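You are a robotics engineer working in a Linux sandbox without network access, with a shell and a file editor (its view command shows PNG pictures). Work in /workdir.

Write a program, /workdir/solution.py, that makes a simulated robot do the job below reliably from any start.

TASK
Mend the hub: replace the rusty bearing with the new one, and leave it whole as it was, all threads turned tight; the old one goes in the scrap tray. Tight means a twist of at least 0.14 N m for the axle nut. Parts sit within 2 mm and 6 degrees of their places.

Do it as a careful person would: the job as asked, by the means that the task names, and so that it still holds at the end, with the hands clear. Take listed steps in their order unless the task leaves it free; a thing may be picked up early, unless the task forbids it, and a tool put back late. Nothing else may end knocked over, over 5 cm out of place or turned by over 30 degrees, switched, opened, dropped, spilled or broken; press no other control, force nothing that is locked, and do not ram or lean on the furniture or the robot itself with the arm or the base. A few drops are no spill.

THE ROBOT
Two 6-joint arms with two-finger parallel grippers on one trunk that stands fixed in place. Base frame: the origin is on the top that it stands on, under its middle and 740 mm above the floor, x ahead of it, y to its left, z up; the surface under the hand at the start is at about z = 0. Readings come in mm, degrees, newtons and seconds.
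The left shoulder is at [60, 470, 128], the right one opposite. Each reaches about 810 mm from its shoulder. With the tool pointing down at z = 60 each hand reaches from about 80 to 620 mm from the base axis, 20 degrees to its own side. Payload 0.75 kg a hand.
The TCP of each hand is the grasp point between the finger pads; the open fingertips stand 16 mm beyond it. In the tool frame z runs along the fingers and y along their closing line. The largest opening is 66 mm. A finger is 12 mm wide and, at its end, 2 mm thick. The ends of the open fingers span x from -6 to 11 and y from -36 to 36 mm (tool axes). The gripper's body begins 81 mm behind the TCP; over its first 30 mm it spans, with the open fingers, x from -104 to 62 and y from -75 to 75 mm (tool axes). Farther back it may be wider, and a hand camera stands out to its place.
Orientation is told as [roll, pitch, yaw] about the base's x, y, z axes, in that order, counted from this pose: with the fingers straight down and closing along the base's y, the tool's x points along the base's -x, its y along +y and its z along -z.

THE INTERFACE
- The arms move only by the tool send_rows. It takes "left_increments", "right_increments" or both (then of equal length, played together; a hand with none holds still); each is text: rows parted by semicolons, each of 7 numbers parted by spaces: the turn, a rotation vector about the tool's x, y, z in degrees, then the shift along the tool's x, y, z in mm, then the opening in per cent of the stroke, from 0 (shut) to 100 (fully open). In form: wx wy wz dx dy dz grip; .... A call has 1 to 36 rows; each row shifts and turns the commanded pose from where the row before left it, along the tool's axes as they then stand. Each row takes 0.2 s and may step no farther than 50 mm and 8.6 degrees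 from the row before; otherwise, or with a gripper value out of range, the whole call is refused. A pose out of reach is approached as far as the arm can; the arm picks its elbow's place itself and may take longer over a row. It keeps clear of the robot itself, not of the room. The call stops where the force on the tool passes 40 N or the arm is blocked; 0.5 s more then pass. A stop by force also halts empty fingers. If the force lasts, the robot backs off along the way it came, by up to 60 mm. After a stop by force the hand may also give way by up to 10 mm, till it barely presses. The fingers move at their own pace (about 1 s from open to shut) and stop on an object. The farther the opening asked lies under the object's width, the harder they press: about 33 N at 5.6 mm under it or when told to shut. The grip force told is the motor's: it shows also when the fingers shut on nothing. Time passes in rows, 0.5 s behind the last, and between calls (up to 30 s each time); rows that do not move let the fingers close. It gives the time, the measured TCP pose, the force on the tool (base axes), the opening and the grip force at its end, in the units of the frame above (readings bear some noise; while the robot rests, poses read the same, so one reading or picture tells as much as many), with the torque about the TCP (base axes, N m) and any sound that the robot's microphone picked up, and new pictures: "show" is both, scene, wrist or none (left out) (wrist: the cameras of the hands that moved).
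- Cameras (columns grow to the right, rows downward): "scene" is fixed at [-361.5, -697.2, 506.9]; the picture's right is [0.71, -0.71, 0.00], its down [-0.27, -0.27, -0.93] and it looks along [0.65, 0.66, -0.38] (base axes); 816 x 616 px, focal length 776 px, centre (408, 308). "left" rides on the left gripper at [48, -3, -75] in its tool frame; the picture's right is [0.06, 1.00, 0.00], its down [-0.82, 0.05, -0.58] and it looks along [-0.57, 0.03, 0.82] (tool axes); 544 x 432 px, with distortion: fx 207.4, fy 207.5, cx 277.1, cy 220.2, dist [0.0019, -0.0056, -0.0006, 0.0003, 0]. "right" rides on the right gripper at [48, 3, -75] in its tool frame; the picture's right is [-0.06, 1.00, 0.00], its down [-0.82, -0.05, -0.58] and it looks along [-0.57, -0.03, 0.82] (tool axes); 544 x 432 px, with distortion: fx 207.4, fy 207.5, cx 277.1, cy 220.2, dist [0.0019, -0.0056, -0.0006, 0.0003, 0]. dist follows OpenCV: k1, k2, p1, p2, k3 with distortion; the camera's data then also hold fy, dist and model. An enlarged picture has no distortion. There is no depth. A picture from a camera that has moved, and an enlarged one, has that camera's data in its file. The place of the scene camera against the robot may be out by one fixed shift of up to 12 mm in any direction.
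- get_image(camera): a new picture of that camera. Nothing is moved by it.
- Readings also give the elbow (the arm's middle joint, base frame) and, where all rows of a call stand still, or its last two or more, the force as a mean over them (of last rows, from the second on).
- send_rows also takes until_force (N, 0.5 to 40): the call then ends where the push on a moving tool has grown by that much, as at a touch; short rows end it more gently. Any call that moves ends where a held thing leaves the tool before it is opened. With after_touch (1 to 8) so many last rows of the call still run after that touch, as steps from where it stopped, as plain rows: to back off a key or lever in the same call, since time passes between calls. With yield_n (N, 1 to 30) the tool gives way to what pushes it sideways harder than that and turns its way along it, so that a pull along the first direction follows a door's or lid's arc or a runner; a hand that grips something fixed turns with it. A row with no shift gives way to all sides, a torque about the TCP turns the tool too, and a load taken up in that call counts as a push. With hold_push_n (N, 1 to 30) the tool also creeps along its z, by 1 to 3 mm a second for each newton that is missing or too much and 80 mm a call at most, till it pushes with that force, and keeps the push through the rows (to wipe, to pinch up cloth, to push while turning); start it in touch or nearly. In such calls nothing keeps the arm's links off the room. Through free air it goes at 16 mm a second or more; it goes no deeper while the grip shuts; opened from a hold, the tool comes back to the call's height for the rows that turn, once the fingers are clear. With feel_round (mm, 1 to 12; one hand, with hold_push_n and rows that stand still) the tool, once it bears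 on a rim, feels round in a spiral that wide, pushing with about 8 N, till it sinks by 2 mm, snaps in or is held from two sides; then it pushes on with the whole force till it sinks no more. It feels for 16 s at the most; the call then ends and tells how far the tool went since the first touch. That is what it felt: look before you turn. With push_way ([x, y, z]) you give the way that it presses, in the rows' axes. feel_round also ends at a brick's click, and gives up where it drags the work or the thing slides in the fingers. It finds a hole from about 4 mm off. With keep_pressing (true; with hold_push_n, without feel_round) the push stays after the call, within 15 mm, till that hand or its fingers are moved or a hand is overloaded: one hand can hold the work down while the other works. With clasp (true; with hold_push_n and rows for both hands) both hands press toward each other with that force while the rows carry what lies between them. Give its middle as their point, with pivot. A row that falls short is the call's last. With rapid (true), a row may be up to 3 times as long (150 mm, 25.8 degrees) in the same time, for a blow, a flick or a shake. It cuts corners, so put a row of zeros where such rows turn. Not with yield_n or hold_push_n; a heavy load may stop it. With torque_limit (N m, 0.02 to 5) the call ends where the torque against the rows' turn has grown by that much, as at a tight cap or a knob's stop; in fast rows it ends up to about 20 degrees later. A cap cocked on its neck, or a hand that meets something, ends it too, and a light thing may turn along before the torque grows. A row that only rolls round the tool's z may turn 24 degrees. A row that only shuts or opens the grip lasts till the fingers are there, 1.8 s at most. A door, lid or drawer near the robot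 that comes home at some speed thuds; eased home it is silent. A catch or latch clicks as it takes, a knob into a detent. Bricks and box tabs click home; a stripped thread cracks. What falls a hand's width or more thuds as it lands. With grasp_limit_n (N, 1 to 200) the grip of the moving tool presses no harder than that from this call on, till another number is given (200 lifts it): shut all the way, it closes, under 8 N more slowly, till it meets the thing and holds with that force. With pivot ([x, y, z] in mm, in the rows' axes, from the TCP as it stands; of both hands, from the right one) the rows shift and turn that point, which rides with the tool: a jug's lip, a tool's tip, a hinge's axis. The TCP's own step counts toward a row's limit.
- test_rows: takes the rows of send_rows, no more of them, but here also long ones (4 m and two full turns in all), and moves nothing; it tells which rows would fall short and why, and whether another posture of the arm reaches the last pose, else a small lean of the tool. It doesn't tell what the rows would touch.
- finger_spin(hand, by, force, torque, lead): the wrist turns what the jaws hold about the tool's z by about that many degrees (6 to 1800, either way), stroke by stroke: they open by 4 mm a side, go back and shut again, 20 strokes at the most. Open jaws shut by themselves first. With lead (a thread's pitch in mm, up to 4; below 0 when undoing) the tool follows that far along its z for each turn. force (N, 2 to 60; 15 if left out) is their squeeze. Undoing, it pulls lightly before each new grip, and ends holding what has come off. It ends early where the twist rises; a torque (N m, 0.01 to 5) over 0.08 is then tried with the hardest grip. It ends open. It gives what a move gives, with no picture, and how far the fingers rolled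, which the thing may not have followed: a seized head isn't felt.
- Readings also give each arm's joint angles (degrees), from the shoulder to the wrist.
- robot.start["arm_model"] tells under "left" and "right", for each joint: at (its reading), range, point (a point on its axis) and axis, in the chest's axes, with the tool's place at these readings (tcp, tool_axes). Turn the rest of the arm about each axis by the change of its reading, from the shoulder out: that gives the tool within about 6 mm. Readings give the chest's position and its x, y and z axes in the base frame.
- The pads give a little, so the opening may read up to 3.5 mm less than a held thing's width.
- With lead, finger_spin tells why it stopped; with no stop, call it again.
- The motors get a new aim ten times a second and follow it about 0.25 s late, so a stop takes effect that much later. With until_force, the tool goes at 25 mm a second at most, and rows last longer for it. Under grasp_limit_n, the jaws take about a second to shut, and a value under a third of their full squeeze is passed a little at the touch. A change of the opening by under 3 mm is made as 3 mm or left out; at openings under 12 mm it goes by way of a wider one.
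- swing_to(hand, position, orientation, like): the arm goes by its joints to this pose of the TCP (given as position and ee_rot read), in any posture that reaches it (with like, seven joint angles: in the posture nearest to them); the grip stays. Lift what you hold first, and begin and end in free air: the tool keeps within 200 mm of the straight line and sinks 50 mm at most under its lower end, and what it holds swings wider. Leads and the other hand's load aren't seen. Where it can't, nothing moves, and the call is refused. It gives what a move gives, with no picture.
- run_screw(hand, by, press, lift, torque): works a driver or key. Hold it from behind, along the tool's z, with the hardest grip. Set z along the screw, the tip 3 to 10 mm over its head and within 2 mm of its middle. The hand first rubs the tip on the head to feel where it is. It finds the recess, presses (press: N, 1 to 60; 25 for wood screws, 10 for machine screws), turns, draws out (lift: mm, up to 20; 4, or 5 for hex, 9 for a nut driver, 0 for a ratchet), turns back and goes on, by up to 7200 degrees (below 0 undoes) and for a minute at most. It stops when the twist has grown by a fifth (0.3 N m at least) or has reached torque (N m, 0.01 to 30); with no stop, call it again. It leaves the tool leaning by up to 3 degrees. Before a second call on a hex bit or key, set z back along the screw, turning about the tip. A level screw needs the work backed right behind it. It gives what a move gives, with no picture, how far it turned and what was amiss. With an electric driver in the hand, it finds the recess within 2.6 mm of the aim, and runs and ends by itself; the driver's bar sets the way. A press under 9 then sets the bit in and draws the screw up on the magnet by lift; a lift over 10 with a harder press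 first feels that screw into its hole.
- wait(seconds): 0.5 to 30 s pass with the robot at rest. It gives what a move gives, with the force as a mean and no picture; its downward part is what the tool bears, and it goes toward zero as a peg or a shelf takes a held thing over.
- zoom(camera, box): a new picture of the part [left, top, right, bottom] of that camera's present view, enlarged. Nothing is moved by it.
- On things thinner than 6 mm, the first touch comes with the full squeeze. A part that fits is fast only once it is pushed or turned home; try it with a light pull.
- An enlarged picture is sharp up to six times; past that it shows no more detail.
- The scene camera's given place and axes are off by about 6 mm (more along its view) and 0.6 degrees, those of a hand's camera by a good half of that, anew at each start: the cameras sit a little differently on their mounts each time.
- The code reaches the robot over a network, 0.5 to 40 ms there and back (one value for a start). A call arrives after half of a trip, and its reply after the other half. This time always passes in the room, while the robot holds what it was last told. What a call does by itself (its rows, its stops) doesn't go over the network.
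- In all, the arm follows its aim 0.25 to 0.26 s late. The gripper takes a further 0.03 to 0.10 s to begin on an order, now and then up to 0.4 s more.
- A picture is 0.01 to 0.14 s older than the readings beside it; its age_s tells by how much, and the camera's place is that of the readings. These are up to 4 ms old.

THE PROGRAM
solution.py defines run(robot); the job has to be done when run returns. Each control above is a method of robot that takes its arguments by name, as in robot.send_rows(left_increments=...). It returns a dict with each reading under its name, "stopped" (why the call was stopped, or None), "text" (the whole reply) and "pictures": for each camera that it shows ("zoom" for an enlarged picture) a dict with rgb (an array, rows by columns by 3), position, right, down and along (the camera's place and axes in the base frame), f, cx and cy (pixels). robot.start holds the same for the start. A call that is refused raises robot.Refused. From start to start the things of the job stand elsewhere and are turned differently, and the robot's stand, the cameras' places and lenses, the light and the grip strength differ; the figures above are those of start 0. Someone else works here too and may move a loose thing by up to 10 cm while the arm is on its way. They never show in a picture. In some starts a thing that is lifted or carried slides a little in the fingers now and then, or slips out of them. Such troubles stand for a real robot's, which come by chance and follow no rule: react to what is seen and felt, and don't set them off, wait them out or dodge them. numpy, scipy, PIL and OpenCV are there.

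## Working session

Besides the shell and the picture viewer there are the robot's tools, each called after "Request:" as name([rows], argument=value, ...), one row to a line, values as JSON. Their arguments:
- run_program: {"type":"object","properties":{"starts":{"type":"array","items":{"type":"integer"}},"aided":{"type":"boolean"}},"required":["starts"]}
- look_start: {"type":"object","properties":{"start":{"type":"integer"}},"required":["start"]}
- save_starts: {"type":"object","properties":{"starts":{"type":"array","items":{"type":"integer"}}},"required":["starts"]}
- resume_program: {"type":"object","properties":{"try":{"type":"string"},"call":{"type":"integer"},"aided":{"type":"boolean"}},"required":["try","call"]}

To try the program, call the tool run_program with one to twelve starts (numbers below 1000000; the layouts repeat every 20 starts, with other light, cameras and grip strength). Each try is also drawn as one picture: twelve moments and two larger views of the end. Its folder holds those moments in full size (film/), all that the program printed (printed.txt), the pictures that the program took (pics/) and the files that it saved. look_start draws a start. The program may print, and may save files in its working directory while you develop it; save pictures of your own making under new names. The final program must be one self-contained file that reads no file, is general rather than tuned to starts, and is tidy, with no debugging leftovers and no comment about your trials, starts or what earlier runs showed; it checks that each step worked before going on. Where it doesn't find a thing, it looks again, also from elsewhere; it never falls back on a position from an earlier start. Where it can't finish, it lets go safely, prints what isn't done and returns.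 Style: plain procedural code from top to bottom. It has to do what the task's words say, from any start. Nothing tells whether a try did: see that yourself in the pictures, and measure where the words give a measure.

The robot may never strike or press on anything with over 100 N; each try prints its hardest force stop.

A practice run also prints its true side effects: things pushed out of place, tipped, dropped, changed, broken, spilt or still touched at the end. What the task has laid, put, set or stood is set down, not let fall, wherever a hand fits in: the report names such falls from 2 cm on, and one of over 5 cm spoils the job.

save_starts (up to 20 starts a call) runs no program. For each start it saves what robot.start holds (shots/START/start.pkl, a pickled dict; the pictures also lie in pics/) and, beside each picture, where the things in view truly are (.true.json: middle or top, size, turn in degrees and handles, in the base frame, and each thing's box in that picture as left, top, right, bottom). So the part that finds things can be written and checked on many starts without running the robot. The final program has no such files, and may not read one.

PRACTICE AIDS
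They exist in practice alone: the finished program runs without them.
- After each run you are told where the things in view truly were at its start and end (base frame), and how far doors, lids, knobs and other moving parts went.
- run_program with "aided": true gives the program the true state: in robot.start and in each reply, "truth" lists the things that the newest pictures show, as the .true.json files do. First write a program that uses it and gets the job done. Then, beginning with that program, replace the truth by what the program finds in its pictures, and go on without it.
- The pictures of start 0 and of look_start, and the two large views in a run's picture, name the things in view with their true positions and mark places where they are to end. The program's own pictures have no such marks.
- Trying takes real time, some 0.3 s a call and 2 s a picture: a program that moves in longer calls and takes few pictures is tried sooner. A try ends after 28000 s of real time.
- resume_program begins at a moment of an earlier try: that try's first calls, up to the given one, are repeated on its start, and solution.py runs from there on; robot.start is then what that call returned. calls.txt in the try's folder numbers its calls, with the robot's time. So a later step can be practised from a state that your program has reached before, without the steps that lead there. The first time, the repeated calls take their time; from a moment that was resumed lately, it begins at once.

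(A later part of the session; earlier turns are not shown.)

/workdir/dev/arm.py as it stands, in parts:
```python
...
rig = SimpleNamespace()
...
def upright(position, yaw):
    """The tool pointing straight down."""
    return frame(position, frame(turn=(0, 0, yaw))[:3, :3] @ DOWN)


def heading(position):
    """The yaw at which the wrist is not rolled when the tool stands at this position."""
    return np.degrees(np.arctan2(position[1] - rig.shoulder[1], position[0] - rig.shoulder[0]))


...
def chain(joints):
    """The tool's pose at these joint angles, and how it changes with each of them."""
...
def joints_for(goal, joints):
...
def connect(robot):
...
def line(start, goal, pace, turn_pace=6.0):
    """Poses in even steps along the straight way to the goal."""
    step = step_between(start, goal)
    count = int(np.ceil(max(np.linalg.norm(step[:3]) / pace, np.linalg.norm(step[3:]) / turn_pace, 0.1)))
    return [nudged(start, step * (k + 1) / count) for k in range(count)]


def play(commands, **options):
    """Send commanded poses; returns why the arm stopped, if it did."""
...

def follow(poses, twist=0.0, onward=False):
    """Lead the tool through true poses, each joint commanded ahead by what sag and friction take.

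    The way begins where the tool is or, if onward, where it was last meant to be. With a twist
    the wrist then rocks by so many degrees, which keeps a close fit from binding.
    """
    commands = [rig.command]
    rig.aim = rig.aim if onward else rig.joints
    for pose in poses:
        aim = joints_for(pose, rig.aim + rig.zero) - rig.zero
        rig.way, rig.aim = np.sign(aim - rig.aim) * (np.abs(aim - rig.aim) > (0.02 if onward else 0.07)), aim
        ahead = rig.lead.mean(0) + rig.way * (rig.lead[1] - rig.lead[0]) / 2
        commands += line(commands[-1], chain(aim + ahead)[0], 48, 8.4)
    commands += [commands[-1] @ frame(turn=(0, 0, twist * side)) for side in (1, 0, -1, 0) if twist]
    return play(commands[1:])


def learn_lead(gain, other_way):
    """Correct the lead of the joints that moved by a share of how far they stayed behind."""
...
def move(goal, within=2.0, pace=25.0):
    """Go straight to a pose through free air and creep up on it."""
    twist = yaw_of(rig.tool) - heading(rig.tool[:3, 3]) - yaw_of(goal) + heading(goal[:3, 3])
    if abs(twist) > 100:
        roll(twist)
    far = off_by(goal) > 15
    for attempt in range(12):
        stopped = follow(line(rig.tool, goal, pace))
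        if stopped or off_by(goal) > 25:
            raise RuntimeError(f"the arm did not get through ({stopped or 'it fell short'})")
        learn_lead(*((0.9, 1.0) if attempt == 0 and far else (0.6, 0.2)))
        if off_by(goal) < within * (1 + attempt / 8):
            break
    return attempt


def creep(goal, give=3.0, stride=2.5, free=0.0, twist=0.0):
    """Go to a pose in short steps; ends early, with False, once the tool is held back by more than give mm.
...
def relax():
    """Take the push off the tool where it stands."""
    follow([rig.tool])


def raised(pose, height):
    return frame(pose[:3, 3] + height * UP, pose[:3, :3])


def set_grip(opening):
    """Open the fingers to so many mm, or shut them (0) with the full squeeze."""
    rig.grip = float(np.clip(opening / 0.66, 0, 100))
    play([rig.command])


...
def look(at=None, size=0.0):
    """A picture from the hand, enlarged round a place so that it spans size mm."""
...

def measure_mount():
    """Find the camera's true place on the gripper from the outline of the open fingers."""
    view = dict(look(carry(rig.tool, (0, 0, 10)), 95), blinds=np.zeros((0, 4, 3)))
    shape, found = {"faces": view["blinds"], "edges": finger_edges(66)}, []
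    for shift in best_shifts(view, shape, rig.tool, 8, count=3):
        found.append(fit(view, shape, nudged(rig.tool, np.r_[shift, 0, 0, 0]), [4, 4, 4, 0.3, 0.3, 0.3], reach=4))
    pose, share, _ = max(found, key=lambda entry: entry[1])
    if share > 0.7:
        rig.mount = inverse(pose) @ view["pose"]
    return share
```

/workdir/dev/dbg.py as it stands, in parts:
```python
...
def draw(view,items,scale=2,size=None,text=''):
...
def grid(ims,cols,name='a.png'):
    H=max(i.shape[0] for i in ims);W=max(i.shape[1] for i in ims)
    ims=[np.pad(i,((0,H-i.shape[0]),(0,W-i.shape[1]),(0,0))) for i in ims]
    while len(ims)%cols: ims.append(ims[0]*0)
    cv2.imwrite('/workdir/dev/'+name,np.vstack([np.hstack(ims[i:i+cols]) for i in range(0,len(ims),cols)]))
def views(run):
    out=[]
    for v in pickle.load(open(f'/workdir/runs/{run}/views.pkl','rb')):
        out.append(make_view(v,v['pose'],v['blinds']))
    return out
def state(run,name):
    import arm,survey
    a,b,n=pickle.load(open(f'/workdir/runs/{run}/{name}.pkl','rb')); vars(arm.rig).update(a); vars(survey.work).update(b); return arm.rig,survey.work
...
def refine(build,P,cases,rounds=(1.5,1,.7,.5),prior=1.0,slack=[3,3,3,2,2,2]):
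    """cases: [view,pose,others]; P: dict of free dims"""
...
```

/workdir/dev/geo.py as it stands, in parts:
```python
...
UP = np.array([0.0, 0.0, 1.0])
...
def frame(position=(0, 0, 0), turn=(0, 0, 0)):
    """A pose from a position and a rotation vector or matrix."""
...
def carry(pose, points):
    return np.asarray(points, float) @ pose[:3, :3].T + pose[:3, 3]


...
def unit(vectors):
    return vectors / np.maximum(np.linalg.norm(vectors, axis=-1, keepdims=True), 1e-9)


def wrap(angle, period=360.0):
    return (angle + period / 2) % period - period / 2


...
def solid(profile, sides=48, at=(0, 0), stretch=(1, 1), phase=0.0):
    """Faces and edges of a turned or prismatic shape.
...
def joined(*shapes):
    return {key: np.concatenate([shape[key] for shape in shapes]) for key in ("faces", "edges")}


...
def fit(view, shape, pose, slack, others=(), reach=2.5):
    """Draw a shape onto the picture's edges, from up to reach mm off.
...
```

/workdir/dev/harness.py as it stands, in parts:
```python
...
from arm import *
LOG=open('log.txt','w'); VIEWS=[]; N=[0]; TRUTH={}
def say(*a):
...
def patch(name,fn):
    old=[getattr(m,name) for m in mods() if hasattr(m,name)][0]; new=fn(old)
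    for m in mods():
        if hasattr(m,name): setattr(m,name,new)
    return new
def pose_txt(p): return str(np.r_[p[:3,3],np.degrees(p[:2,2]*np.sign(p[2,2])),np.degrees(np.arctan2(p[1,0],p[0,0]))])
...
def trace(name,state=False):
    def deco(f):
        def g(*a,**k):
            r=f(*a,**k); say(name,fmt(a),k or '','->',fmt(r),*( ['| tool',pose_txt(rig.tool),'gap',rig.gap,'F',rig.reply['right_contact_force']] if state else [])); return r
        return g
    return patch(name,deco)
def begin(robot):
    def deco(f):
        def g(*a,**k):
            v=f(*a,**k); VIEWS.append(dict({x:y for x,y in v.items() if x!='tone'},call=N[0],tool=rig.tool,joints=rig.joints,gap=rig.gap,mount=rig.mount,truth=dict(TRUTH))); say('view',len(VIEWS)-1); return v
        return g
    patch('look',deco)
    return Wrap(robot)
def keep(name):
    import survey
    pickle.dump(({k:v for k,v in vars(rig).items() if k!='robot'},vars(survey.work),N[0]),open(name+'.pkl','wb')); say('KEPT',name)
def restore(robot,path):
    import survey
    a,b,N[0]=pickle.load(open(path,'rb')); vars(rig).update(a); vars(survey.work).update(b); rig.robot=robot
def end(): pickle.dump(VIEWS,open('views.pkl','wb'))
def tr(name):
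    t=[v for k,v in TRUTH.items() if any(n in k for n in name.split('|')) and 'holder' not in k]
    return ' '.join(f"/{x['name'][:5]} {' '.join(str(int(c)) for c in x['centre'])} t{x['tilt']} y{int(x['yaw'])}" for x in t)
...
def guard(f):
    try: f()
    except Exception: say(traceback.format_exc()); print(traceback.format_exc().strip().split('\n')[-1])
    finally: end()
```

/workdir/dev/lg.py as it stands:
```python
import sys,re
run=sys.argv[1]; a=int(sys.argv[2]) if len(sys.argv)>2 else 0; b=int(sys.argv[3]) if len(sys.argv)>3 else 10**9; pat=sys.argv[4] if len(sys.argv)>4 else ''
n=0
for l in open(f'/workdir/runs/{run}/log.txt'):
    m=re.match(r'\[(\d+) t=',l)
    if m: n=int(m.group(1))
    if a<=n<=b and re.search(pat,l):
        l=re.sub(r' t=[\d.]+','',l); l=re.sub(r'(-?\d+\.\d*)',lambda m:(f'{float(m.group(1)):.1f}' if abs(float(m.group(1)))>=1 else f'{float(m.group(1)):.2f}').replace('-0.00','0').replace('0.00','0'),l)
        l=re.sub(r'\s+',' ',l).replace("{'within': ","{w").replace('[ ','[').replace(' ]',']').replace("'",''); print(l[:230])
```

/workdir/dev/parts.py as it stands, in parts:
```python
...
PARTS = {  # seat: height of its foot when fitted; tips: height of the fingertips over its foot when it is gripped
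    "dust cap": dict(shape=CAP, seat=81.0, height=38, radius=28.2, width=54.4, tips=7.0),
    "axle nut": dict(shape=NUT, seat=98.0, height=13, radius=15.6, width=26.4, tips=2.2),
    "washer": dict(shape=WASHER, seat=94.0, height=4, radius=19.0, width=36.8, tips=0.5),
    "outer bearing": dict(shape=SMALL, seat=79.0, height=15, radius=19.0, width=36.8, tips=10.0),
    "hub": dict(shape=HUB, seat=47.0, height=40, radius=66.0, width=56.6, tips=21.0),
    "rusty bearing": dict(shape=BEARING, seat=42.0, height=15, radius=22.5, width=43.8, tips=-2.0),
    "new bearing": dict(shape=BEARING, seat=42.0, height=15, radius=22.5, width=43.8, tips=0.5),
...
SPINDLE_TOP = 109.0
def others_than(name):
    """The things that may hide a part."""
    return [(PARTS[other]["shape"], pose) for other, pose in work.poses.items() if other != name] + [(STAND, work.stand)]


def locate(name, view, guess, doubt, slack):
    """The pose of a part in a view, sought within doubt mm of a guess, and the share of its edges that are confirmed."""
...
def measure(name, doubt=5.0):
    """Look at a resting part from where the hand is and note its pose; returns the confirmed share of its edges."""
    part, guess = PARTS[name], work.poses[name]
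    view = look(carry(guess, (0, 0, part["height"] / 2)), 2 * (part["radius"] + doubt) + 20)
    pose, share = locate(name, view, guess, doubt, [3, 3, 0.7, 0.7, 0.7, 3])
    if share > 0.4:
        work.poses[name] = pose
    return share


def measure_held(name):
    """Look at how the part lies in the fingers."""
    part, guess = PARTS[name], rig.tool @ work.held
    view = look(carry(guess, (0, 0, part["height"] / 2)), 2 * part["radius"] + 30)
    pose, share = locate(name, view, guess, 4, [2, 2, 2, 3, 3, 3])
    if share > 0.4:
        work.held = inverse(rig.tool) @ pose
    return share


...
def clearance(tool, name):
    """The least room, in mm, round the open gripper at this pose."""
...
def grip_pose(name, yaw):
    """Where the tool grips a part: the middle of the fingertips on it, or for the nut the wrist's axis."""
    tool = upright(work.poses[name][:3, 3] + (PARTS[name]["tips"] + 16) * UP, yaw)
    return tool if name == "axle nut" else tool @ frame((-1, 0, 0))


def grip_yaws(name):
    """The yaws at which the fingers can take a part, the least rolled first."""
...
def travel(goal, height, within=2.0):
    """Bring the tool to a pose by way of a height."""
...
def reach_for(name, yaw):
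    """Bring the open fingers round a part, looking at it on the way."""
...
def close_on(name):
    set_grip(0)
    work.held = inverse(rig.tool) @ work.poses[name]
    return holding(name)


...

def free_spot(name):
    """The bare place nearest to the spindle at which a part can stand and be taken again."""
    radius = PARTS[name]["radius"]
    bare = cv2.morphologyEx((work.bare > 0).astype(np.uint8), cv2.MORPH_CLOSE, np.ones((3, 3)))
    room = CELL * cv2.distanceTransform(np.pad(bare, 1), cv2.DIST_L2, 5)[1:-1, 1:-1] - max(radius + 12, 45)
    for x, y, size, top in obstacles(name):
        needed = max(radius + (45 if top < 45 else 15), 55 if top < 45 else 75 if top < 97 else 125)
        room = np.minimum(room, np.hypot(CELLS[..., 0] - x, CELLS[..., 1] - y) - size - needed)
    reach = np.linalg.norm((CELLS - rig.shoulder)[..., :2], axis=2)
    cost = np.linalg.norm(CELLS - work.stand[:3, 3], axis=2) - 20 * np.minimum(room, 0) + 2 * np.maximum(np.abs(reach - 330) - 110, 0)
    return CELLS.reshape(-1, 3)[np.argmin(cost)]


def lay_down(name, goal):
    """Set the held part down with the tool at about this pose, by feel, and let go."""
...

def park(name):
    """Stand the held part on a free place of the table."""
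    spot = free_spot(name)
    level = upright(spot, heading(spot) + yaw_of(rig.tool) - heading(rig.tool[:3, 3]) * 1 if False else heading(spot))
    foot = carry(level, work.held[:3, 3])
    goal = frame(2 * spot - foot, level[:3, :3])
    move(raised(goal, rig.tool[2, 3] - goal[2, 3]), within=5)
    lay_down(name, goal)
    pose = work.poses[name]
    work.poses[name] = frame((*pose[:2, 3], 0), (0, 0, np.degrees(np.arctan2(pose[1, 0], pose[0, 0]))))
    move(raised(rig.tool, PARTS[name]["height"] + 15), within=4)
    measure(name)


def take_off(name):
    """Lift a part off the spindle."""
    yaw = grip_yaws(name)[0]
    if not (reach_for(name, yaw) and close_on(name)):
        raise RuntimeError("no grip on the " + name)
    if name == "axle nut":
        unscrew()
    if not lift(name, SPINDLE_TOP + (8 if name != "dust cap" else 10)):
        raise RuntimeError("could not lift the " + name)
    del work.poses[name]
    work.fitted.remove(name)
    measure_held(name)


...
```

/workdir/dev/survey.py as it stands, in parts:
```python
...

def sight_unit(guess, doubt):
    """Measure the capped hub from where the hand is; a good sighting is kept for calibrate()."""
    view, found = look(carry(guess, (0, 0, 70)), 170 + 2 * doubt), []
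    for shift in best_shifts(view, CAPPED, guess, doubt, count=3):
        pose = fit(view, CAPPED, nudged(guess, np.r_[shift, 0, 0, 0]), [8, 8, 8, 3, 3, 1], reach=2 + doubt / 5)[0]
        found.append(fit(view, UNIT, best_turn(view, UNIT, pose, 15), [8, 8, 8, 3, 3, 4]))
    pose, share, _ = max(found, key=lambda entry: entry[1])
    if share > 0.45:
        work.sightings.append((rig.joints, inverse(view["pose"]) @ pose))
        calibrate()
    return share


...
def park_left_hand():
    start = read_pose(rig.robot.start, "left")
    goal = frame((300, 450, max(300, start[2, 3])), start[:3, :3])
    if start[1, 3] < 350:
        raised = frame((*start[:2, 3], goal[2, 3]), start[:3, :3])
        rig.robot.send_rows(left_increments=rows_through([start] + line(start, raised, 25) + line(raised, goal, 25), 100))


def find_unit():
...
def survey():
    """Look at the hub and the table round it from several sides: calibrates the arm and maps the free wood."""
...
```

View /workdir/dev/a.png

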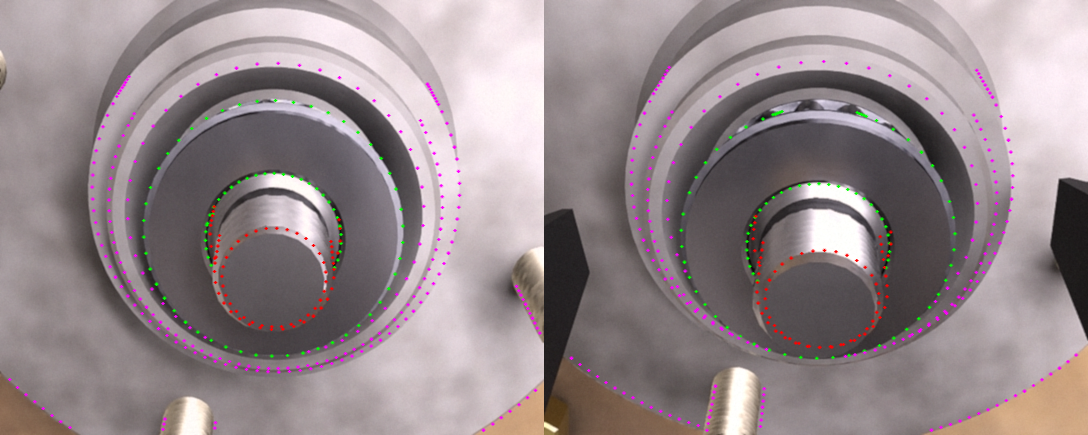

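```bash
cd /workdir/runs/017_start23; head -3 calls.txt | cut -c1-300; wc -l calls.txt; sed -n '8,15p' calls.txt | cut -c1-300; ls
```

```text
1 2.9 s send_rows
2 2.9 s zoom
3 3.0 s get_image
235 calls.txt
8 7.0 s zoom
9 7.3 s get_image
10 9.5 s send_rows
11 9.6 s zoom
12 9.9 s get_image
13 12.1 s send_rows
14 12.1 s zoom
15 12.4 s get_image
calls.txt
film
film.png
log.txt
pics
printed.txt
solution.py
views.pkl
```

```bash
cd /workdir; python3 - <<'EOF'
s=open('dev/harness.py').read()
s=s.replace("""    patch('look',deco)
""","""    patch('look',deco)
    def deco2(f):
        def g(c,**k):
            r=f(c,**k); q=joints_for(rig.command,rig.joints)
            print(f'[{N[0]} t=0]',len(c),pose_txt(rig.tool),'gap',rig.gap,'F',rig.reply['right_contact_force'],'Tz',rig.reply['right_ft_torque'][2],tr(WATCH[0]),'#',q-rig.joints,getattr(rig,'aim',q)-rig.joints,getattr(rig,'way',0),file=STEPS,flush=True)
            RAW.append((N[0],rig.reply['time_s'],q,rig.joints,getattr(rig,'aim',q),getattr(rig,'way',q*0),rig.lead.copy(),len(c))); return r
        return g
    patch('play',deco2)
""").replace("LOG=open(","WATCH=['zzz']; RAW=[]; STEPS=open('steps.txt','w'); LOG=open(").replace("def end(): pickle.dump(VIEWS,open('views.pkl','wb'))","def end(): pickle.dump(VIEWS,open('views.pkl','wb')); pickle.dump(RAW,open('raw.pkl','wb'))")
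open('dev/harness.py','w').write(s)
s=open('dev/lg.py').read()
s=s.replace("open(f'/workdir/runs/{run}/log.txt')","open(f'/workdir/runs/{run}/'+os.environ.get('F','log')+'.txt')").replace("import sys,re","import sys,re,os").replace("    if a<=n<=b","    if not os.environ.get('Q'): l=l.split('#')[0]\n    if a<=n<=b")
open('dev/lg.py','w').write(s)
EOF
cat > solution.py <<'EOF'
import sys
sys.path.insert(0,'/workdir/dev')
import parts as P, harness as H
from parts import *
def run(robot):
  robot=H.begin(robot)
  def body():
    H.restore(robot,'/workdir/runs/014_start23/s3.pkl')
    n='outer bearing'
    P.reach_for(n,grip_yaws(n)[0])
    for k in range(3): P.play([rig.command])
    g=grip_pose(n,grip_yaws(n)[0])
    for z in (4,1,6,2,10,3):
        P.move(raised(g,z),0.5)
        for k in range(2): P.play([rig.command])
  H.guard(body)
EOF
```

```text
(no output)
```

Request:
resume_program(try="014_start23", call=209, aided=true)

```text
start 23: the program ran to its end; ended at 247 s after 47 calls; force stops 0; side effects: none; picture: runs/018_start23/film.png
truly, at the start (base frame, mm): new bearing middle [62.0, -310.0, 8.0], turned 178.0 degrees; trailer hub middle [175.0, -200.0, 67.0], turned -90.0 degrees; dust cap middle [175.0, -200.0, 100.0], turned -90.0 degrees; scrap tray top [205.0, 30.0, 4.0], turned -90.0 degrees; fuse holder middle [270.0, 545.0, 10.0], turned -90.0 degrees; leaflet middle [510.0, -119.0, 133.0], turned -89.0 degrees; pushrod middle [280.0, -740.0, 42.0], turned -90.0 degrees; leaflet middle [624.0, 780.0, 133.0], turned -90.0 degrees
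truly, at the end (base frame, mm): new bearing middle [62.0, -310.0, 8.0], turned 178.0 degrees; trailer hub middle [175.0, -200.0, 67.0], turned -90.0 degrees; small bearing middle [175.0, -200.0, 87.0], turned -90.0 degrees; thrust washer middle [294.0, -266.0, 2.0], turned -117.0 degrees; axle nut middle [306.0, -143.0, 7.0], turned -36.0 degrees; dust cap middle [33.0, -195.0, 19.0], turned -61.0 degrees; scrap tray top [205.0, 30.0, 4.0], turned -90.0 degrees; scrap tray middle [205.0, 30.0, 14.0], turned -90.0 degrees; fuse holder middle [270.0, 545.0, 10.0], turned -90.0 degrees; leaflet middle [510.0, -119.0, 133.0], turned -89.0 degrees; leaflet middle [624.0, 780.0, 133.0], turned -90.0 degrees
```

```bash
cd /workdir/runs; F=steps Q=1 python3 ../dev/lg.py 018_start23 | sed 's/gap.*#//' | cut -c1-170
```

```text
[210] 5 [290.9 -260.1 147.5 0.55 -0.24 -138.4]  [-0.05 -0.27 -1.1 0.39 0.08 -0.52] [-0.10 -0.06 -0.44 -0.45 0.50 0.19] [0 -1.0 -1.0 0 1.0 0] 
[211] 6 [167.3 -195.7 149.0 -0.13 0.09 -111.5]  [-0.06 0.21 -0.96 0.80 -0.32 -0.79] [-0.32 -0.08 0.07 0.16 -0.03 -0.25] [1.0 1.0 -1.0 -1.0 0 1.0] 
[213] 1 [168.0 -197.9 136.3 0.02 -0.07 -111.9]  [-0.44 0.65 0.01 1.1 -0.44 -1.3] [0.01 0.43 -0.47 -0.05 0.10 -0.16] [-1.0 1.0 1.0 1.0 -1.0 -1.0] 
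[214] 1 [168.3 -196.5 136.4 0.20 0.07 -111.7]  [-0.20 0.52 -1.1 0.80 -0.16 -1.1] [0.03 0.04 -0.04 -0.16 -0.14 0.11] [0 1.0 -1.0 0 1.0 -1.0] 
[215] 1 [169.3 -196.1 131.7 -0.03 0.05 -111.6]  [-0.21 0.50 0.41 0.96 -0.64 -0.89] [0.03 0 0.22 0.18 -0.14 0.06] [0 1.0 1.0 -1.0 -1.0 0] 
[216] 1 [169.5 -195.9 125.0 -0.03 0.05 -111.6]  [-0.19 0.42 0.42 1.0 -0.56 -0.87] [0.04 -0.08 0.14 0.15 -0.01 0.08] [0 1.0 1.0 -1.0 -1.0 0] 
[217] 1 [169.8 -195.4 118.4 -0.03 0.05 -111.6]  [-0.16 0.23 0.47 1.0 -0.43 -0.64] [0.08 -0.24 0.13 0.12 0.13 0.13] [0 1.0 1.0 -1.0 -1.0 1.0] 
[218] 1 [169.6 -195.6 113.7 -0.03 0.05 -111.6]  [-0.17 0.26 0.60 1.1 -0.63 -0.59] [0.06 -0.11 0.22 0.09 -0.12 0.12] [0 1.0 1.0 -1.0 -1.0 1.0] 
[219] 1 [169.3 -196.6 107.3 -0.03 0.05 -111.6]  [-0.14 0.38 0.41 1.1 -0.58 -0.50] [0.09 0.05 -0.06 0.05 -0.02 0.17] [0 1.0 1.0 -1.0 -1.0 1.0] 
[221] 1 [168.6 -195.4 105.0 0.28 0.04 -111.8]  [-0.20 0.32 0.56 0.87 -0.80 -0.51] [0.03 -0.02 0.11 -0.27 -0.23 0.09] [0 1.0 1.0 0 -1.0 1.0] 
[222] 1 [169.2 -195.7 103.2 0.18 -0.24 -111.9]  [-0.07 0.01 0.20 0.73 -0.25 -0.41] [0.17 0.02 -0.31 -0.28 0.44 0.13] [0 0 1.0 -1.0 -1.0 1.0] 
[223] 1 [170.2 -194.2 106.5 0.02 -0.07 -111.8]  [0.07 -0.09 -0.43 0.79 -0.49 -0.41] [0.10 -0.08 0.51 -0.05 -0.37 0.05] [1.0 0 -1.0 -1.0 1.0 1.0] 
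[224] 1 [169.6 -195.8 104.6 0.02 -0.07 -111.8]  [0.14 -0.30 0.34 0.97 -0.42 -0.67] [0.10 0.06 -0.05 -0.05 0.05 0.06] [1.0 -1.0 1.0 0 -1.0 0] 
[225] 1 [169.5 -195.8 104.4 0.02 -0.07 -111.8]  [0.12 -0.29 0.29 0.97 -0.38 -0.68] [0.09 0.07 -0.10 -0.05 0.09 0.05] [1.0 -1.0 1.0 0 -1.0 0] 
[226] 1 [169.4 -195.9 104.4 0.02 -0.07 -111.8]  [0.11 -0.27 0.26 0.97 -0.38 -0.69] [0.08 0.09 -0.12 -0.05 0.09 0.04] [1.0 -1.0 1.0 0 -1.0 0] 
[227] 1 [169.4 -196.1 104.3 0.02 -0.07 -111.8]  [0.12 -0.26 0.23 0.97 -0.35 -0.68] [0.09 0.10 -0.15 -0.05 0.12 0.05] [1.0 -1.0 1.0 0 -1.0 0] 
[228] 1 [169.1 -196.2 108.6 0.19 0.08 -111.8]  [0.22 -0.29 -0.67 0.86 -0.47 -0.59] [0.13 0.03 -0.03 -0.16 -0.14 0.13] [1.0 -1.0 -1.0 0 1.0 0] 
[229] 1 [169.2 -195.2 109.0 -0.04 0.06 -111.8]  [0.11 -0.02 -0.02 0.88 -0.64 -0.59] [-0.06 -0.05 0.14 0.06 -0.13 -0.16] [1.0 0 0 -1.0 -1.0 1.0] 
[230] 1 [169.2 -195.1 109.0 -0.08 -0.03 -111.8]  [0.08 0.03 -0.07 0.88 -0.53 -0.62] [-0.09 0.01 0.08 0.06 -0.02 -0.18] [1.0 0 0 -1.0 -1.0 1.0] 
[231] 1 [169.2 -195.0 109.0 -0.08 -0.03 -111.8]  [0.07 0.02 -0.04 0.88 -0.55 -0.62] [-0.10 0 0.11 0.06 -0.05 -0.19] [1.0 0 0 -1.0 -1.0 1.0] 
[232] 1 [169.8 -193.6 106.8 -0.09 -0.35 -111.8]  [-0.41 0.31 0.66 0.99 -0.49 -1.1] [0 -0.04 0.30 -0.06 0.09 -0.04] [-1.0 1.0 1.0 0 -1.0 -1.0] 
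[233] 1 [169.4 -195.4 105.8 0.09 0.11 -111.8]  [-0.10 -0.10 0.70 1.0 -0.57 -0.81] [0.04 -0.11 0.16 -0.05 -0.19 -0.01] [0 0 1.0 0 1.0 0] 
[234] 1 [169.2 -195.9 105.5 0.13 0.21 -111.8]  [-0.11 -0.09 0.62 1.0 -0.61 -0.81] [0.03 -0.10 0.09 -0.05 -0.23 -0.01] [0 0 1.0 0 1.0 0] 
[235] 1 [169.1 -195.8 105.2 0.13 0.21 -111.8]  [-0.13 -0.13 0.60 1.0 -0.55 -0.83] [0.01 -0.13 0.06 -0.05 -0.17 -0.04] [0 0 1.0 0 1.0 0] 
[236] 1 [169.7 -194.5 110.4 0.06 0.02 -111.8]  [-0.10 -0.55 -0.38 0.99 -0.48 -0.80] [0.04 -0.24 0.23 -0.05 -0.02 0] [0 -1.0 -1.0 0 1.0 0] 
[237] 1 [168.9 -195.7 109.5 0.09 0.11 -111.8]  [-0.16 -0.58 0.57 1.0 -0.46 -0.86] [-0.01 -0.13 -0.09 -0.05 0.07 -0.06] [0 -1.0 1.0 0 0 0] 
[238] 1 [169.3 -195.0 110.8 0.09 0.11 -111.8]  [-0.13 -0.69 -0.25 1.0 -0.67 -0.83] [0.01 -0.16 0.22 -0.05 -0.20 -0.04] [0 -1.0 -1.0 0 1.0 0] 
[239] 1 [169.5 -194.6 111.0 0.02 -0.07 -111.8]  [-0.12 -0.63 -0.28 0.99 -0.50 -0.82] [0.02 -0.10 0.20 -0.05 -0.04 -0.03] [0 -1.0 -1.0 0 1.0 0] 
[240] 1 [169.7 -194.3 111.3 0.02 -0.07 -111.8]  [-0.11 -0.67 -0.18 0.99 -0.57 -0.81] [0.03 -0.14 0.30 -0.05 -0.10 -0.01] [0 -1.0 -1.0 0 1.0 0] 
[241] 1 [168.8 -195.6 105.5 0.12 -0.11 -111.8]  [-0.11 0.24 0.44 0.88 -0.40 -0.76] [0.03 -0.02 -0.19 -0.16 0.27 0.04] [0 1.0 1.0 0 -1.0 0] 
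[242] 1 [169.4 -196.1 105.5 -0.04 0.06 -111.7]  [-0.12 -0.22 -0.55 0.91 -0.27 -0.77] [0.02 -0.03 -0.18 0.06 0.17 0.03] [0 0 -1.0 -1.0 1.0 0] 
[243] 1 [169.5 -196.0 105.9 -0.17 0 -111.7]  [-0.18 -0.14 -0.66 1.2 -0.15 -0.88] [-0.03 0.05 -0.18 0.17 0.20 -0.08] [0 0 -1.0 0 1.0 0] 
[244] 1 [169.5 -196.0 106.1 -0.13 0.09 -111.7]  [-0.18 -0.19 -0.56 1.2 -0.29 -0.88] [-0.04 0 -0.09 0.17 0.05 -0.08] [0 0 -1.0 0 1.0 0] 
[245] 1 [169.5 -195.9 106.3 -0.17 0 -111.7]  [-0.18 -0.12 -0.59 1.2 -0.23 -0.89] [-0.04 0.07 -0.12 0.17 0.11 -0.09] [0 0 -1.0 0 1.0 0] 
[246] 1 [169.2 -195.5 115.5 0 0.15 -111.7]  [-0.19 -0.65 -0.36 1.3 -0.57 -1.1] [-0.05 -0.02 0.22 0.06 -0.34 -0.04] [0 -1.0 -1.0 1.0 1.0 -1.0] 
[247] 1 [168.5 -194.9 114.6 0.21 -0.15 -111.8]  [-0.16 -0.22 0.53 0.81 -0.52 -0.77] [-0.01 -0.02 0.03 -0.27 0.05 0.04] [0 0 1.0 0 -1.0 0] 
[248] 1 [168.2 -195.5 114.8 0.28 0.04 -111.8]  [-0.17 -0.21 0.10 0.62 -0.68 -0.78] [-0.03 -0.01 0.07 -0.27 -0.20 0.03] [0 0 0 -1.0 0 0] 
[249] 1 [168.9 -195.9 114.9 0.06 0.02 -111.7]  [-0.15 -0.12 0.02 0.68 -0.65 -0.76] [0 0.08 -0.01 -0.05 -0.11 0.06] [0 0 0 -1.0 -1.0 0] 
[250] 1 [169.0 -195.9 114.9 0.06 0.02 -111.7]  [-0.13 -0.12 0.03 0.68 -0.65 -0.74] [0.01 0.07 -0.01 -0.05 -0.11 0.07] [0 0 0 -1.0 -1.0 0] 
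[251] 1 [169.1 -195.9 115.0 0.06 0.02 -111.7]  [-0.11 -0.12 0.05 0.68 -0.68 -0.72] [0.03 0.08 0.01 -0.06 -0.13 0.09] [0 0 0 -1.0 -1.0 0] 
[252] 1 [169.9 -195.8 108.5 -0.17 0 -112.0]  [-0.12 0.37 0.59 1.1 -0.75 -0.87] [0.02 0.13 0.07 0.18 -0.14 -0.33] [0 1.0 1.0 0 -1.0 1.0] 
[253] 1 [168.5 -195.8 107.2 0.25 -0.05 -111.7]  [-0.08 0.36 0.46 0.96 -0.67 -0.90] [0.06 0.04 -0.10 -0.28 0.02 0.22] [0 1.0 1.0 1.0 -1.0 -1.0] 
[254] 1 [169.2 -195.5 107.9 0.13 0.20 -111.6]  [-0.13 -0.26 -0.25 0.61 -0.88 -0.54] [0.01 -0.12 0.20 -0.05 -0.32 0.17] [0 0 -1.0 -1.0 0 1.0] 
[255] 1 [169.3 -195.1 108.4 0.10 0.11 -111.6]  [-0.12 -0.24 -0.17 0.61 -0.88 -0.53] [0.02 -0.10 0.28 -0.06 -0.32 0.18] [0 0 -1.0 -1.0 0 1.0] 
[256] 1 [169.5 -195.0 109.0 0.10 0.11 -111.6]  [-0.09 -0.22 -0.07 0.61 -1.0 -0.50] [0.05 -0.08 0.39 -0.06 -0.45 0.21] [0 0 -1.0 -1.0 0 1.0] 
```

```bash
cd /workdir/dev; cat > v5.py <<'EOF'
from dbg import *
from parts import *
import re
def cases(name,runs,fitted=None):
    out=[]
    for run in runs:
        V=views(run); cur=None
        for l in open(f'../runs/{run}/log.txt'):
            m=re.search(r'\] view (\d+)',l)
            if m: cur=V[int(m.group(1))]
            if f'locate ({name}' in l:
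                a=np.array(re.findall(r'-?\d+\.\d*',l.split('->')[1]),float); p=frame(a[:3],frame(turn=(-a[4],a[3],0))[:3,:3]@frame(turn=(0,0,a[5]))[:3,:3])
                if a[6]>.5: out.append([cur,p,[]])
    return out
if __name__=='__main__':
  R=['014_start15','014_start20','014_start23','014_start29']
  rig,work=state(R[0],'s0')
  C=cases('axle nut',R)
  def b(P):
    g=P.get
    return joined(solid([(0,13,0),(g('t'),13,1),(15.6,g('tz'),1),(15.6,g('bz'),1),(14.9,0,1),(0,0,0)],6),solid([(8,12.2,0),(g('b'),13,2),(9.5,13,0)],24))
  refine(b,dict(t=14.8,tz=12.4,bz=.6,b=8.5),C); print([round(c[1][2,3],1) for c in C])
  C2=cases('washer',R)
  for c in C2:
      if 80<c[1][2,3]<100: c[2]=[(SPINDLE,frame((*c[1][:2,3],0)))]
  def b2(P):
    g=P.get
    return solid([(g('b'),.7,0),(g('b'),g('z1'),1),(g('b')+.7,4,1),(g('t'),4,1),(19,g('z1'),1),(19,g('z0'),1),(18.3,0,1),(g('b')+.7,0,1),(g('b'),g('z0'),1),(g('b'),3.3,0)])
  refine(b2,dict(b=8.6,z1=3.3,z0=.7,t=18.3),C2); print([round(c[1][2,3],1) for c in C2])
  ims=[draw(c[0],[(NUT,c[1])],scale=1,size=400) for c in C[1:4]]+[draw(c[0],[(WASHER,c[1])]+c[2],scale=1,size=400) for c in C2[1:4]]
  grid(ims,3)
EOF
python3 v5.py
```

```text
q=0.96 t=14.80 tz=12.15 bz=0.59 b=8.34
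q=0.96 t=14.80 tz=12.03 bz=0.60 b=8.31
q=0.96 t=14.69 tz=12.01 bz=0.67 b=8.30
q=0.96 t=14.80 tz=12.01 bz=0.82 b=8.29
   sd t=1.00 tz=0.10 bz=0.15 b=0.02
[np.float64(100.7), np.float64(100.7), np.float64(117.3), np.float64(1.8), np.float64(100.5), np.float64(100.0), np.float64(117.4), np.float64(2.1), np.float64(101.0), np.float64(100.4), np.float64(119.1), np.float64(2.1), np.float64(101.1), np.float64(100.4), np.float64(119.0), np.float64(2.2)]
q=0.86 b=8.43 z1=3.34 z0=0.94 t=18.30
q=0.84 b=8.38 z1=3.24 z0=0.95 t=18.30
q=0.85 b=8.36 z1=3.18 z0=0.96 t=18.30
q=0.85 b=8.35 z1=3.13 z0=0.98 t=18.30
   sd b=0.03 z1=0.52 z0=0.53 t=1.00
[np.float64(96.4), np.float64(96.2), np.float64(117.0), np.float64(2.0), np.float64(97.0), np.float64(95.9), np.float64(118.1), np.float64(2.0), np.float64(96.4), np.float64(96.1), np.float64(117.3), np.float64(2.6), np.float64(96.8), np.float64(96.5), np.float64(118.2), np.float64(2.1)]
```

View /workdir/dev/a.png

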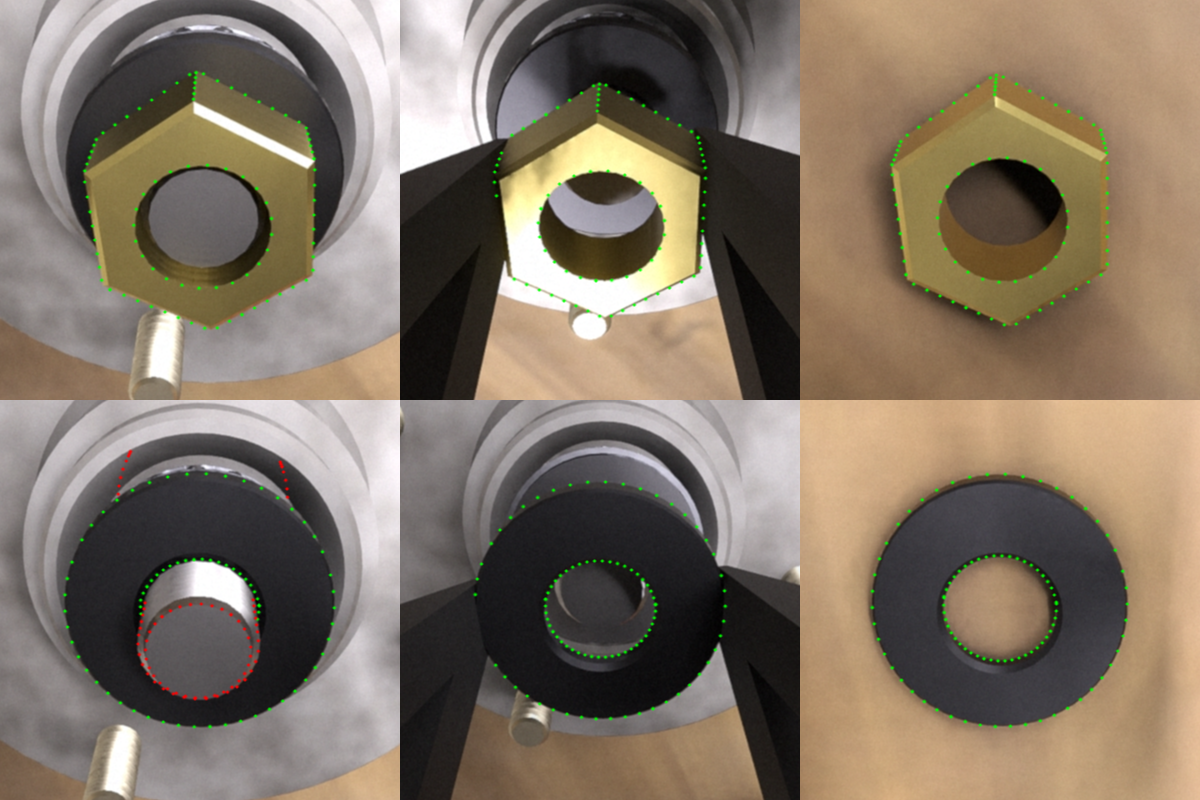

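```bash
cd /workdir; python3 - <<'EOF'
s=open('dev/shapes.py').read()
a=s.index('NUT ='); b=s.index('SMALL =')
s=s[:a]+'''NUT = joined(solid([(0, 13, 0), (15, 13, 1), (15.88, 12, 1), (15.88, 0.6, 1), (15, 0, 1), (0, 0, 0)], 6),
             solid([(8.1, 12.2, 0), (8.45, 13, 2), (9, 13, 0)], 24))
WASHER = solid([(8.5, 0.9, 0), (8.5, 3.1, 1), (9.3, 4, 1), (18.6, 4, 1), (19.35, 3.1, 1), (19.35, 0.9, 1), (18.6, 0, 1), (9.3, 0, 1), (8.5, 0.9, 1), (8.5, 3.1, 0)])
'''+s[b:]
open('dev/shapes.py','w').write(s)

s=open('dev/arm.py').read()
s=s.replace("def follow(poses, twist=0.0, onward=False):","def follow(poses, twist=0.0, onward=False, ease=False):")
s=s.replace("""    the wrist then rocks by so many degrees, which keeps a close fit from binding.
""","""    the wrist then rocks by so many degrees, which keeps a close fit from binding. With ease the
    lead for friction is then taken back, so that the joints do not creep on.
""")
s=s.replace("    return play(commands[1:])\n\n\ndef learn","    commands += [commands[-1]] * 2 + [chain(rig.aim + rig.lead.mean(0))[0]] if ease else []\n    return play(commands[1:])\n\n\ndef learn")
s=s.replace("stopped = follow(line(rig.tool, goal, pace))","stopped = follow(line(rig.tool, goal, pace), ease=within < 1)")
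open('dev/arm.py','w').write(s)

s=open('dev/parts.py').read()
s=s.replace("locate(name, view, guess, doubt, [3, 3, 0.7, 0.7, 0.7, 3])","locate(name, view, guess, doubt, [3, 3, 0.3, 0.7, 0.7, 3])")
a=s.index('def park('); b=s.index('def take_off')
s=s[:a]+'''def holding_at(foot, yaw):
    """The tool's pose, at about this yaw, that has the held part level with its foot at a place."""
    tool = upright((0, 0, 0), yaw)
    axis = (tool @ work.held)[:3, 2]
    tool = frame(turn=np.degrees(np.cross(axis, UP))) @ tool
    return frame(foot - carry(tool, work.held[:3, 3]), tool[:3, :3])


def levelled(pose, height):
    return frame((*pose[:2, 3], height), (0, 0, np.degrees(np.arctan2(pose[1, 0], pose[0, 0]))))


def park(name):
    """Stand the held part on a free place of the table."""
    spot = free_spot(name)
    goal = holding_at(spot, heading(spot))
    move(raised(goal, rig.tool[2, 3] - goal[2, 3]), within=5)
    lay_down(name, goal)
    work.poses[name] = levelled(work.poses[name], 0)
    move(raised(rig.tool, PARTS[name]["height"] + 15), within=4)
    measure(name)


def scrap(name):
    """Set the held part down in the tray, leaning the tool outward as far as the reach asks."""
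    ahead = unit((work.tray - rig.shoulder) * [1, 1, 0])
    spot = work.tray - 20 * ahead + 4 * UP
    lean = np.clip((np.linalg.norm((spot - rig.shoulder)[:2]) - 545) / 3.5, 0, 25)
    level = holding_at(spot, heading(spot))
    goal = frame(spot + 22.5 * np.sin(np.radians(lean)) * UP, -lean * np.cross(UP, ahead)) @ frame(-spot) @ level
    move(raised(goal, 90), within=6)
    move(raised(goal, 7), within=2)
    creep(raised(goal, -10), stride=2, give=3)
    relax()
    set_grip(54)
    move(raised(rig.tool, 90), within=8)
    set_grip(66)


'''+s[b:]
s+='''

def take_up(name):
    """Pick a part off the table."""
    yaw = max(grip_yaws(name), key=lambda yaw: min(clearance(grip_pose(name, yaw), name), 8))
    if not (reach_for(name, yaw) and close_on(name)):
        raise RuntimeError("no grip on the " + name)
    move(raised(rig.tool, 25), within=8)
    del work.poses[name]
    measure_held(name)


def measure_spindle(name):
    """Look at the spindle's end from above, past the held part."""
    top = carry(work.stand, (0, 0, SPINDLE_TOP))
    others = [(PARTS[name]["shape"], rig.tool @ work.held)] + others_than(name)[:-1]
    view = look(top, 50)
    pose, share, _ = fit(view, SPINDLE_END, work.stand, [1.5, 1.5, 0.1, 0.01, 0.01, 0.01], others, reach=1.5)
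    if share > 0.5:
        work.axis = pose[:2, 3]
    return share


def put_on(name):
    """Lower the held part over the spindle onto its seat and let go."""
    part, yaw = PARTS[name], heading(work.stand[:3, 3])
    if name == "hub":
        turned = upright((0, 0, 0), yaw) @ work.held
        yaw += wrap(work.hub_yaw - np.degrees(np.arctan2(turned[1, 0], turned[0, 0])))
    if name == "axle nut":
        yaw += 155
    work.axis = work.stand[:2, 3]
    hover = holding_at(np.r_[work.axis, SPINDLE_TOP + 38], yaw)
    travel(hover, hover[2, 3])
    measure_held(name)
    measure_spindle(name)
    move(holding_at(np.r_[work.axis, SPINDLE_TOP + 12], yaw), within=1.5)
    move(holding_at(np.r_[work.axis, SPINDLE_TOP + 2], yaw), within=0.5)
    goal = holding_at(np.r_[work.axis, part["seat"] - 5], yaw)
    creep(goal, stride=2.5, give=3.5, twist=20 * ("bearing" in name or name == "washer"))
    return (rig.tool @ work.held)[2, 3] - part["seat"]


def let_go(name):
    relax()
    set_grip(66)
    work.poses[name] = levelled(rig.tool @ work.held, PARTS[name]["seat"])
    work.fitted.append(name)
    move(raised(rig.tool, 150 - rig.tool[2, 3]), within=4)
    return measure(name)
'''
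open('dev/parts.py','w').write(s)
open('dev/shapes.py','a').write('SPINDLE_END = solid([(0, 109, 0), (6.9, 109, 2), (8, 107.5, 1), (8, 99, 0)], 32)\n')
EOF
cat > solution.py <<'EOF'
import sys
sys.path.insert(0,'/workdir/dev')
import parts as P, harness as H
from parts import *
def run(robot):
  robot=H.begin(robot)
  for n in ('sight_unit','measure_mount','measure','measure_held','locate','free_spot','measure_spindle','put_on'): H.trace(n)
  for n in ('move','creep','set_grip','roll'): H.trace(n,True)
  def body():
        connect(robot); park_left_hand(); find_unit(); P.survey()
        H.say(rig.zero,H.pose_txt(work.stand),work.tray)
        work.fitted=[n for n in PARTS if n!='new bearing']
        work.poses={n:raised(work.stand,PARTS[n]['seat']) for n in work.fitted}
        work.hub_yaw=np.degrees(np.arctan2(work.stand[1,0],work.stand[0,0]))
        t=H.TRUTH; work.poses['new bearing']=work.stand@frame((np.array(t['new bearing']['centre'])-t['trailer hub']['centre'])*[1,1,0])
        H.keep('s0'); W={'dust cap':'cap','axle nut':'nut','washer':'washer','outer bearing':'small','hub':'hub','new bearing':'new','rusty bearing':'rusty'}
        for k,n in enumerate(work.fitted[:6]):
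            H.WATCH[0]=W[n]; P.take_off(n); (P.scrap if k==5 else P.park)(n); H.keep(f's{k+1}')
        for k,n in enumerate(['new bearing','hub','outer bearing','washer']):
            H.WATCH[0]=W[n]; P.take_up(n)
            if abs(P.put_on(n))>2.5: raise RuntimeError('not seated '+n)
            P.let_go(n); H.keep(f's{k+7}')
  H.guard(body)
EOF
```

```text
(no output)
```

Request:
run_program(starts=[15,20,23,29], aided=true)

```text
start 15: the program ran to its end; ended at 655 s after 602 calls; force stops 0; side effects: none; picture: runs/019_start15/film.png
truly, at the start (base frame, mm): new bearing middle [225.0, -296.0, 8.0], turned -104.0 degrees; trailer hub middle [175.0, -150.0, 67.0], turned -90.0 degrees; dust cap middle [175.0, -150.0, 100.0], turned -90.0 degrees; scrap tray top [205.0, 80.0, 4.0], turned -90.0 degrees; fuse holder middle [270.0, 595.0, 10.0], turned -90.0 degrees; pushrod middle [280.0, -690.0, 42.0], turned -90.0 degrees; leaflet middle [543.0, -41.0, 133.0], turned -99.0 degrees
truly, at the end (base frame, mm): trailer hub middle [176.0, -149.0, 67.0], turned -90.0 degrees; small bearing middle [175.0, -150.0, 87.0], turned -75.0 degrees; thrust washer middle [175.0, -150.0, 96.0], turned -92.0 degrees; axle nut middle [36.0, -167.0, 7.0], turned 3.0 degrees; dust cap middle [307.0, -205.0, 19.0], turned -113.0 degrees; rusty bearing middle [204.0, 73.0, 12.0], turned -90.0 degrees; scrap tray top [205.0, 80.0, 4.0], turned -90.0 degrees; scrap tray middle [205.0, 80.0, 14.0], turned -90.0 degrees; fuse holder middle [270.0, 595.0, 10.0], turned -90.0 degrees; leaflet middle [543.0, -41.0, 133.0], turned -99.0 degrees

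start 20: the program ran to its end; ended at 518 s after 478 calls; force stops 0; side effects: none; picture: runs/019_start20/film.png
truly, at the start (base frame, mm): new bearing middle [134.0, -224.0, 8.0], turned 44.0 degrees; trailer hub middle [175.0, -100.0, 67.0], turned -90.0 degrees; dust cap middle [175.0, -100.0, 100.0], turned -90.0 degrees; scrap tray top [205.0, 130.0, 4.0], turned -90.0 degrees; leaflet middle [533.0, -214.0, 133.0], turned -90.0 degrees; fuse holder middle [270.0, 645.0, 10.0], turned -90.0 degrees; pushrod middle [280.0, -640.0, 42.0], turned -90.0 degrees; pushrod middle [280.0, -680.0, 42.0], turned -90.0 degrees; pushrod middle [280.0, -720.0, 42.0], turned -90.0 degrees
truly, at the end (base frame, mm): new bearing middle [175.0, -100.0, 50.0], turned 54.0 degrees; trailer hub middle [287.0, -340.0, 20.0], turned -150.0 degrees; small bearing middle [303.0, -216.0, 8.0], turned -118.0 degrees; thrust washer middle [220.0, -236.0, 2.0], turned -109.0 degrees; axle nut middle [53.0, -176.0, 7.0], turned 1.0 degrees; dust cap middle [317.0, -125.0, 19.0], turned -110.0 degrees; rusty bearing middle [205.0, 125.0, 12.0], turned -88.0 degrees; scrap tray top [205.0, 130.0, 4.0], turned -90.0 degrees; leaflet middle [533.0, -214.0, 133.0], turned -90.0 degrees; pushrod middle [280.0, -640.0, 42.0], turned -90.0 degrees; fuse holder middle [270.0, 645.0, 10.0], turned -90.0 degrees; pushrod middle [280.0, -680.0, 42.0], turned -90.0 degrees; rocker arm middle [166.0, -670.0, 8.0], turned -90.0 degrees; pushrod middle [280.0, -720.0, 42.0], turned -90.0 degrees; pushrod holder middle [280.0, -740.0, 16.0], turned -90.0 degrees
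RuntimeError: the arm did not get through (stopped in row 1 (right hand): the held thing left the tool; the commanded pose is now the measured one)

start 23: the program ran to its end; ended at 414 s after 383 calls; force stops 0; side effects: none; picture: runs/019_start23/film.png
truly, at the start (base frame, mm): new bearing middle [62.0, -310.0, 8.0], turned 178.0 degrees; trailer hub middle [175.0, -200.0, 67.0], turned -90.0 degrees; dust cap middle [175.0, -200.0, 100.0], turned -90.0 degrees; scrap tray top [205.0, 30.0, 4.0], turned -90.0 degrees; fuse holder middle [270.0, 545.0, 10.0], turned -90.0 degrees; leaflet middle [510.0, -119.0, 133.0], turned -89.0 degrees; pushrod middle [280.0, -740.0, 42.0], turned -90.0 degrees; leaflet middle [624.0, 780.0, 133.0], turned -90.0 degrees
truly, at the end (base frame, mm): new bearing middle [62.0, -310.0, 8.0], turned 178.0 degrees; trailer hub middle [342.0, -414.0, 20.0], turned -167.0 degrees; small bearing middle [241.0, -331.0, 8.0], turned -126.0 degrees; thrust washer middle [300.0, -137.0, 2.0], turned -103.0 degrees; axle nut middle [296.0, -275.0, 7.0], turned -51.0 degrees; dust cap middle [34.0, -205.0, 19.0], turned -61.0 degrees; rusty bearing middle [175.0, -200.0, 50.0], turned -102.0 degrees; scrap tray top [205.0, 30.0, 4.0], turned -90.0 degrees; scrap tray middle [205.0, 30.0, 14.0], turned -90.0 degrees; fuse holder middle [270.0, 545.0, 10.0], turned -90.0 degrees; leaflet middle [510.0, -119.0, 133.0], turned -89.0 degrees; leaflet middle [624.0, 780.0, 133.0], turned -90.0 degrees
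RuntimeError: could not lift the rusty bearing

start 29: the program ran to its end; ended at 407 s after 380 calls; force stops 0; side effects: none; picture: runs/019_start29/film.png
truly, at the start (base frame, mm): new bearing middle [287.0, -80.0, 8.0], turned -169.0 degrees; trailer hub middle [175.0, -100.0, 67.0], turned -90.0 degrees; dust cap middle [175.0, -100.0, 100.0], turned -90.0 degrees; scrap tray top [205.0, 130.0, 4.0], turned -90.0 degrees; scrap tray middle [205.0, 130.0, 14.0], turned -90.0 degrees; leaflet middle [483.0, -208.0, 133.0], turned -106.0 degrees
truly, at the end (base frame, mm): new bearing middle [314.0, -109.0, 8.0], turned -172.0 degrees; trailer hub middle [277.0, -339.0, 20.0], turned -149.0 degrees; small bearing middle [30.0, -159.0, 8.0], turned -68.0 degrees; thrust washer middle [290.0, -179.0, 2.0], turned -112.0 degrees; axle nut middle [86.0, -215.0, 7.0], turned -5.0 degrees; dust cap middle [189.0, -243.0, 19.0], turned -103.0 degrees; rusty bearing middle [205.0, 115.0, 12.0], turned -87.0 degrees; scrap tray top [205.0, 130.0, 4.0], turned -90.0 degrees; leaflet middle [483.0, -208.0, 133.0], turned -106.0 degrees; scrap tray middle [205.0, 130.0, 14.0], turned -90.0 degrees; fuse holder middle [270.0, 645.0, 10.0], turned -90.0 degrees
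RuntimeError: no grip on the new bearing
```

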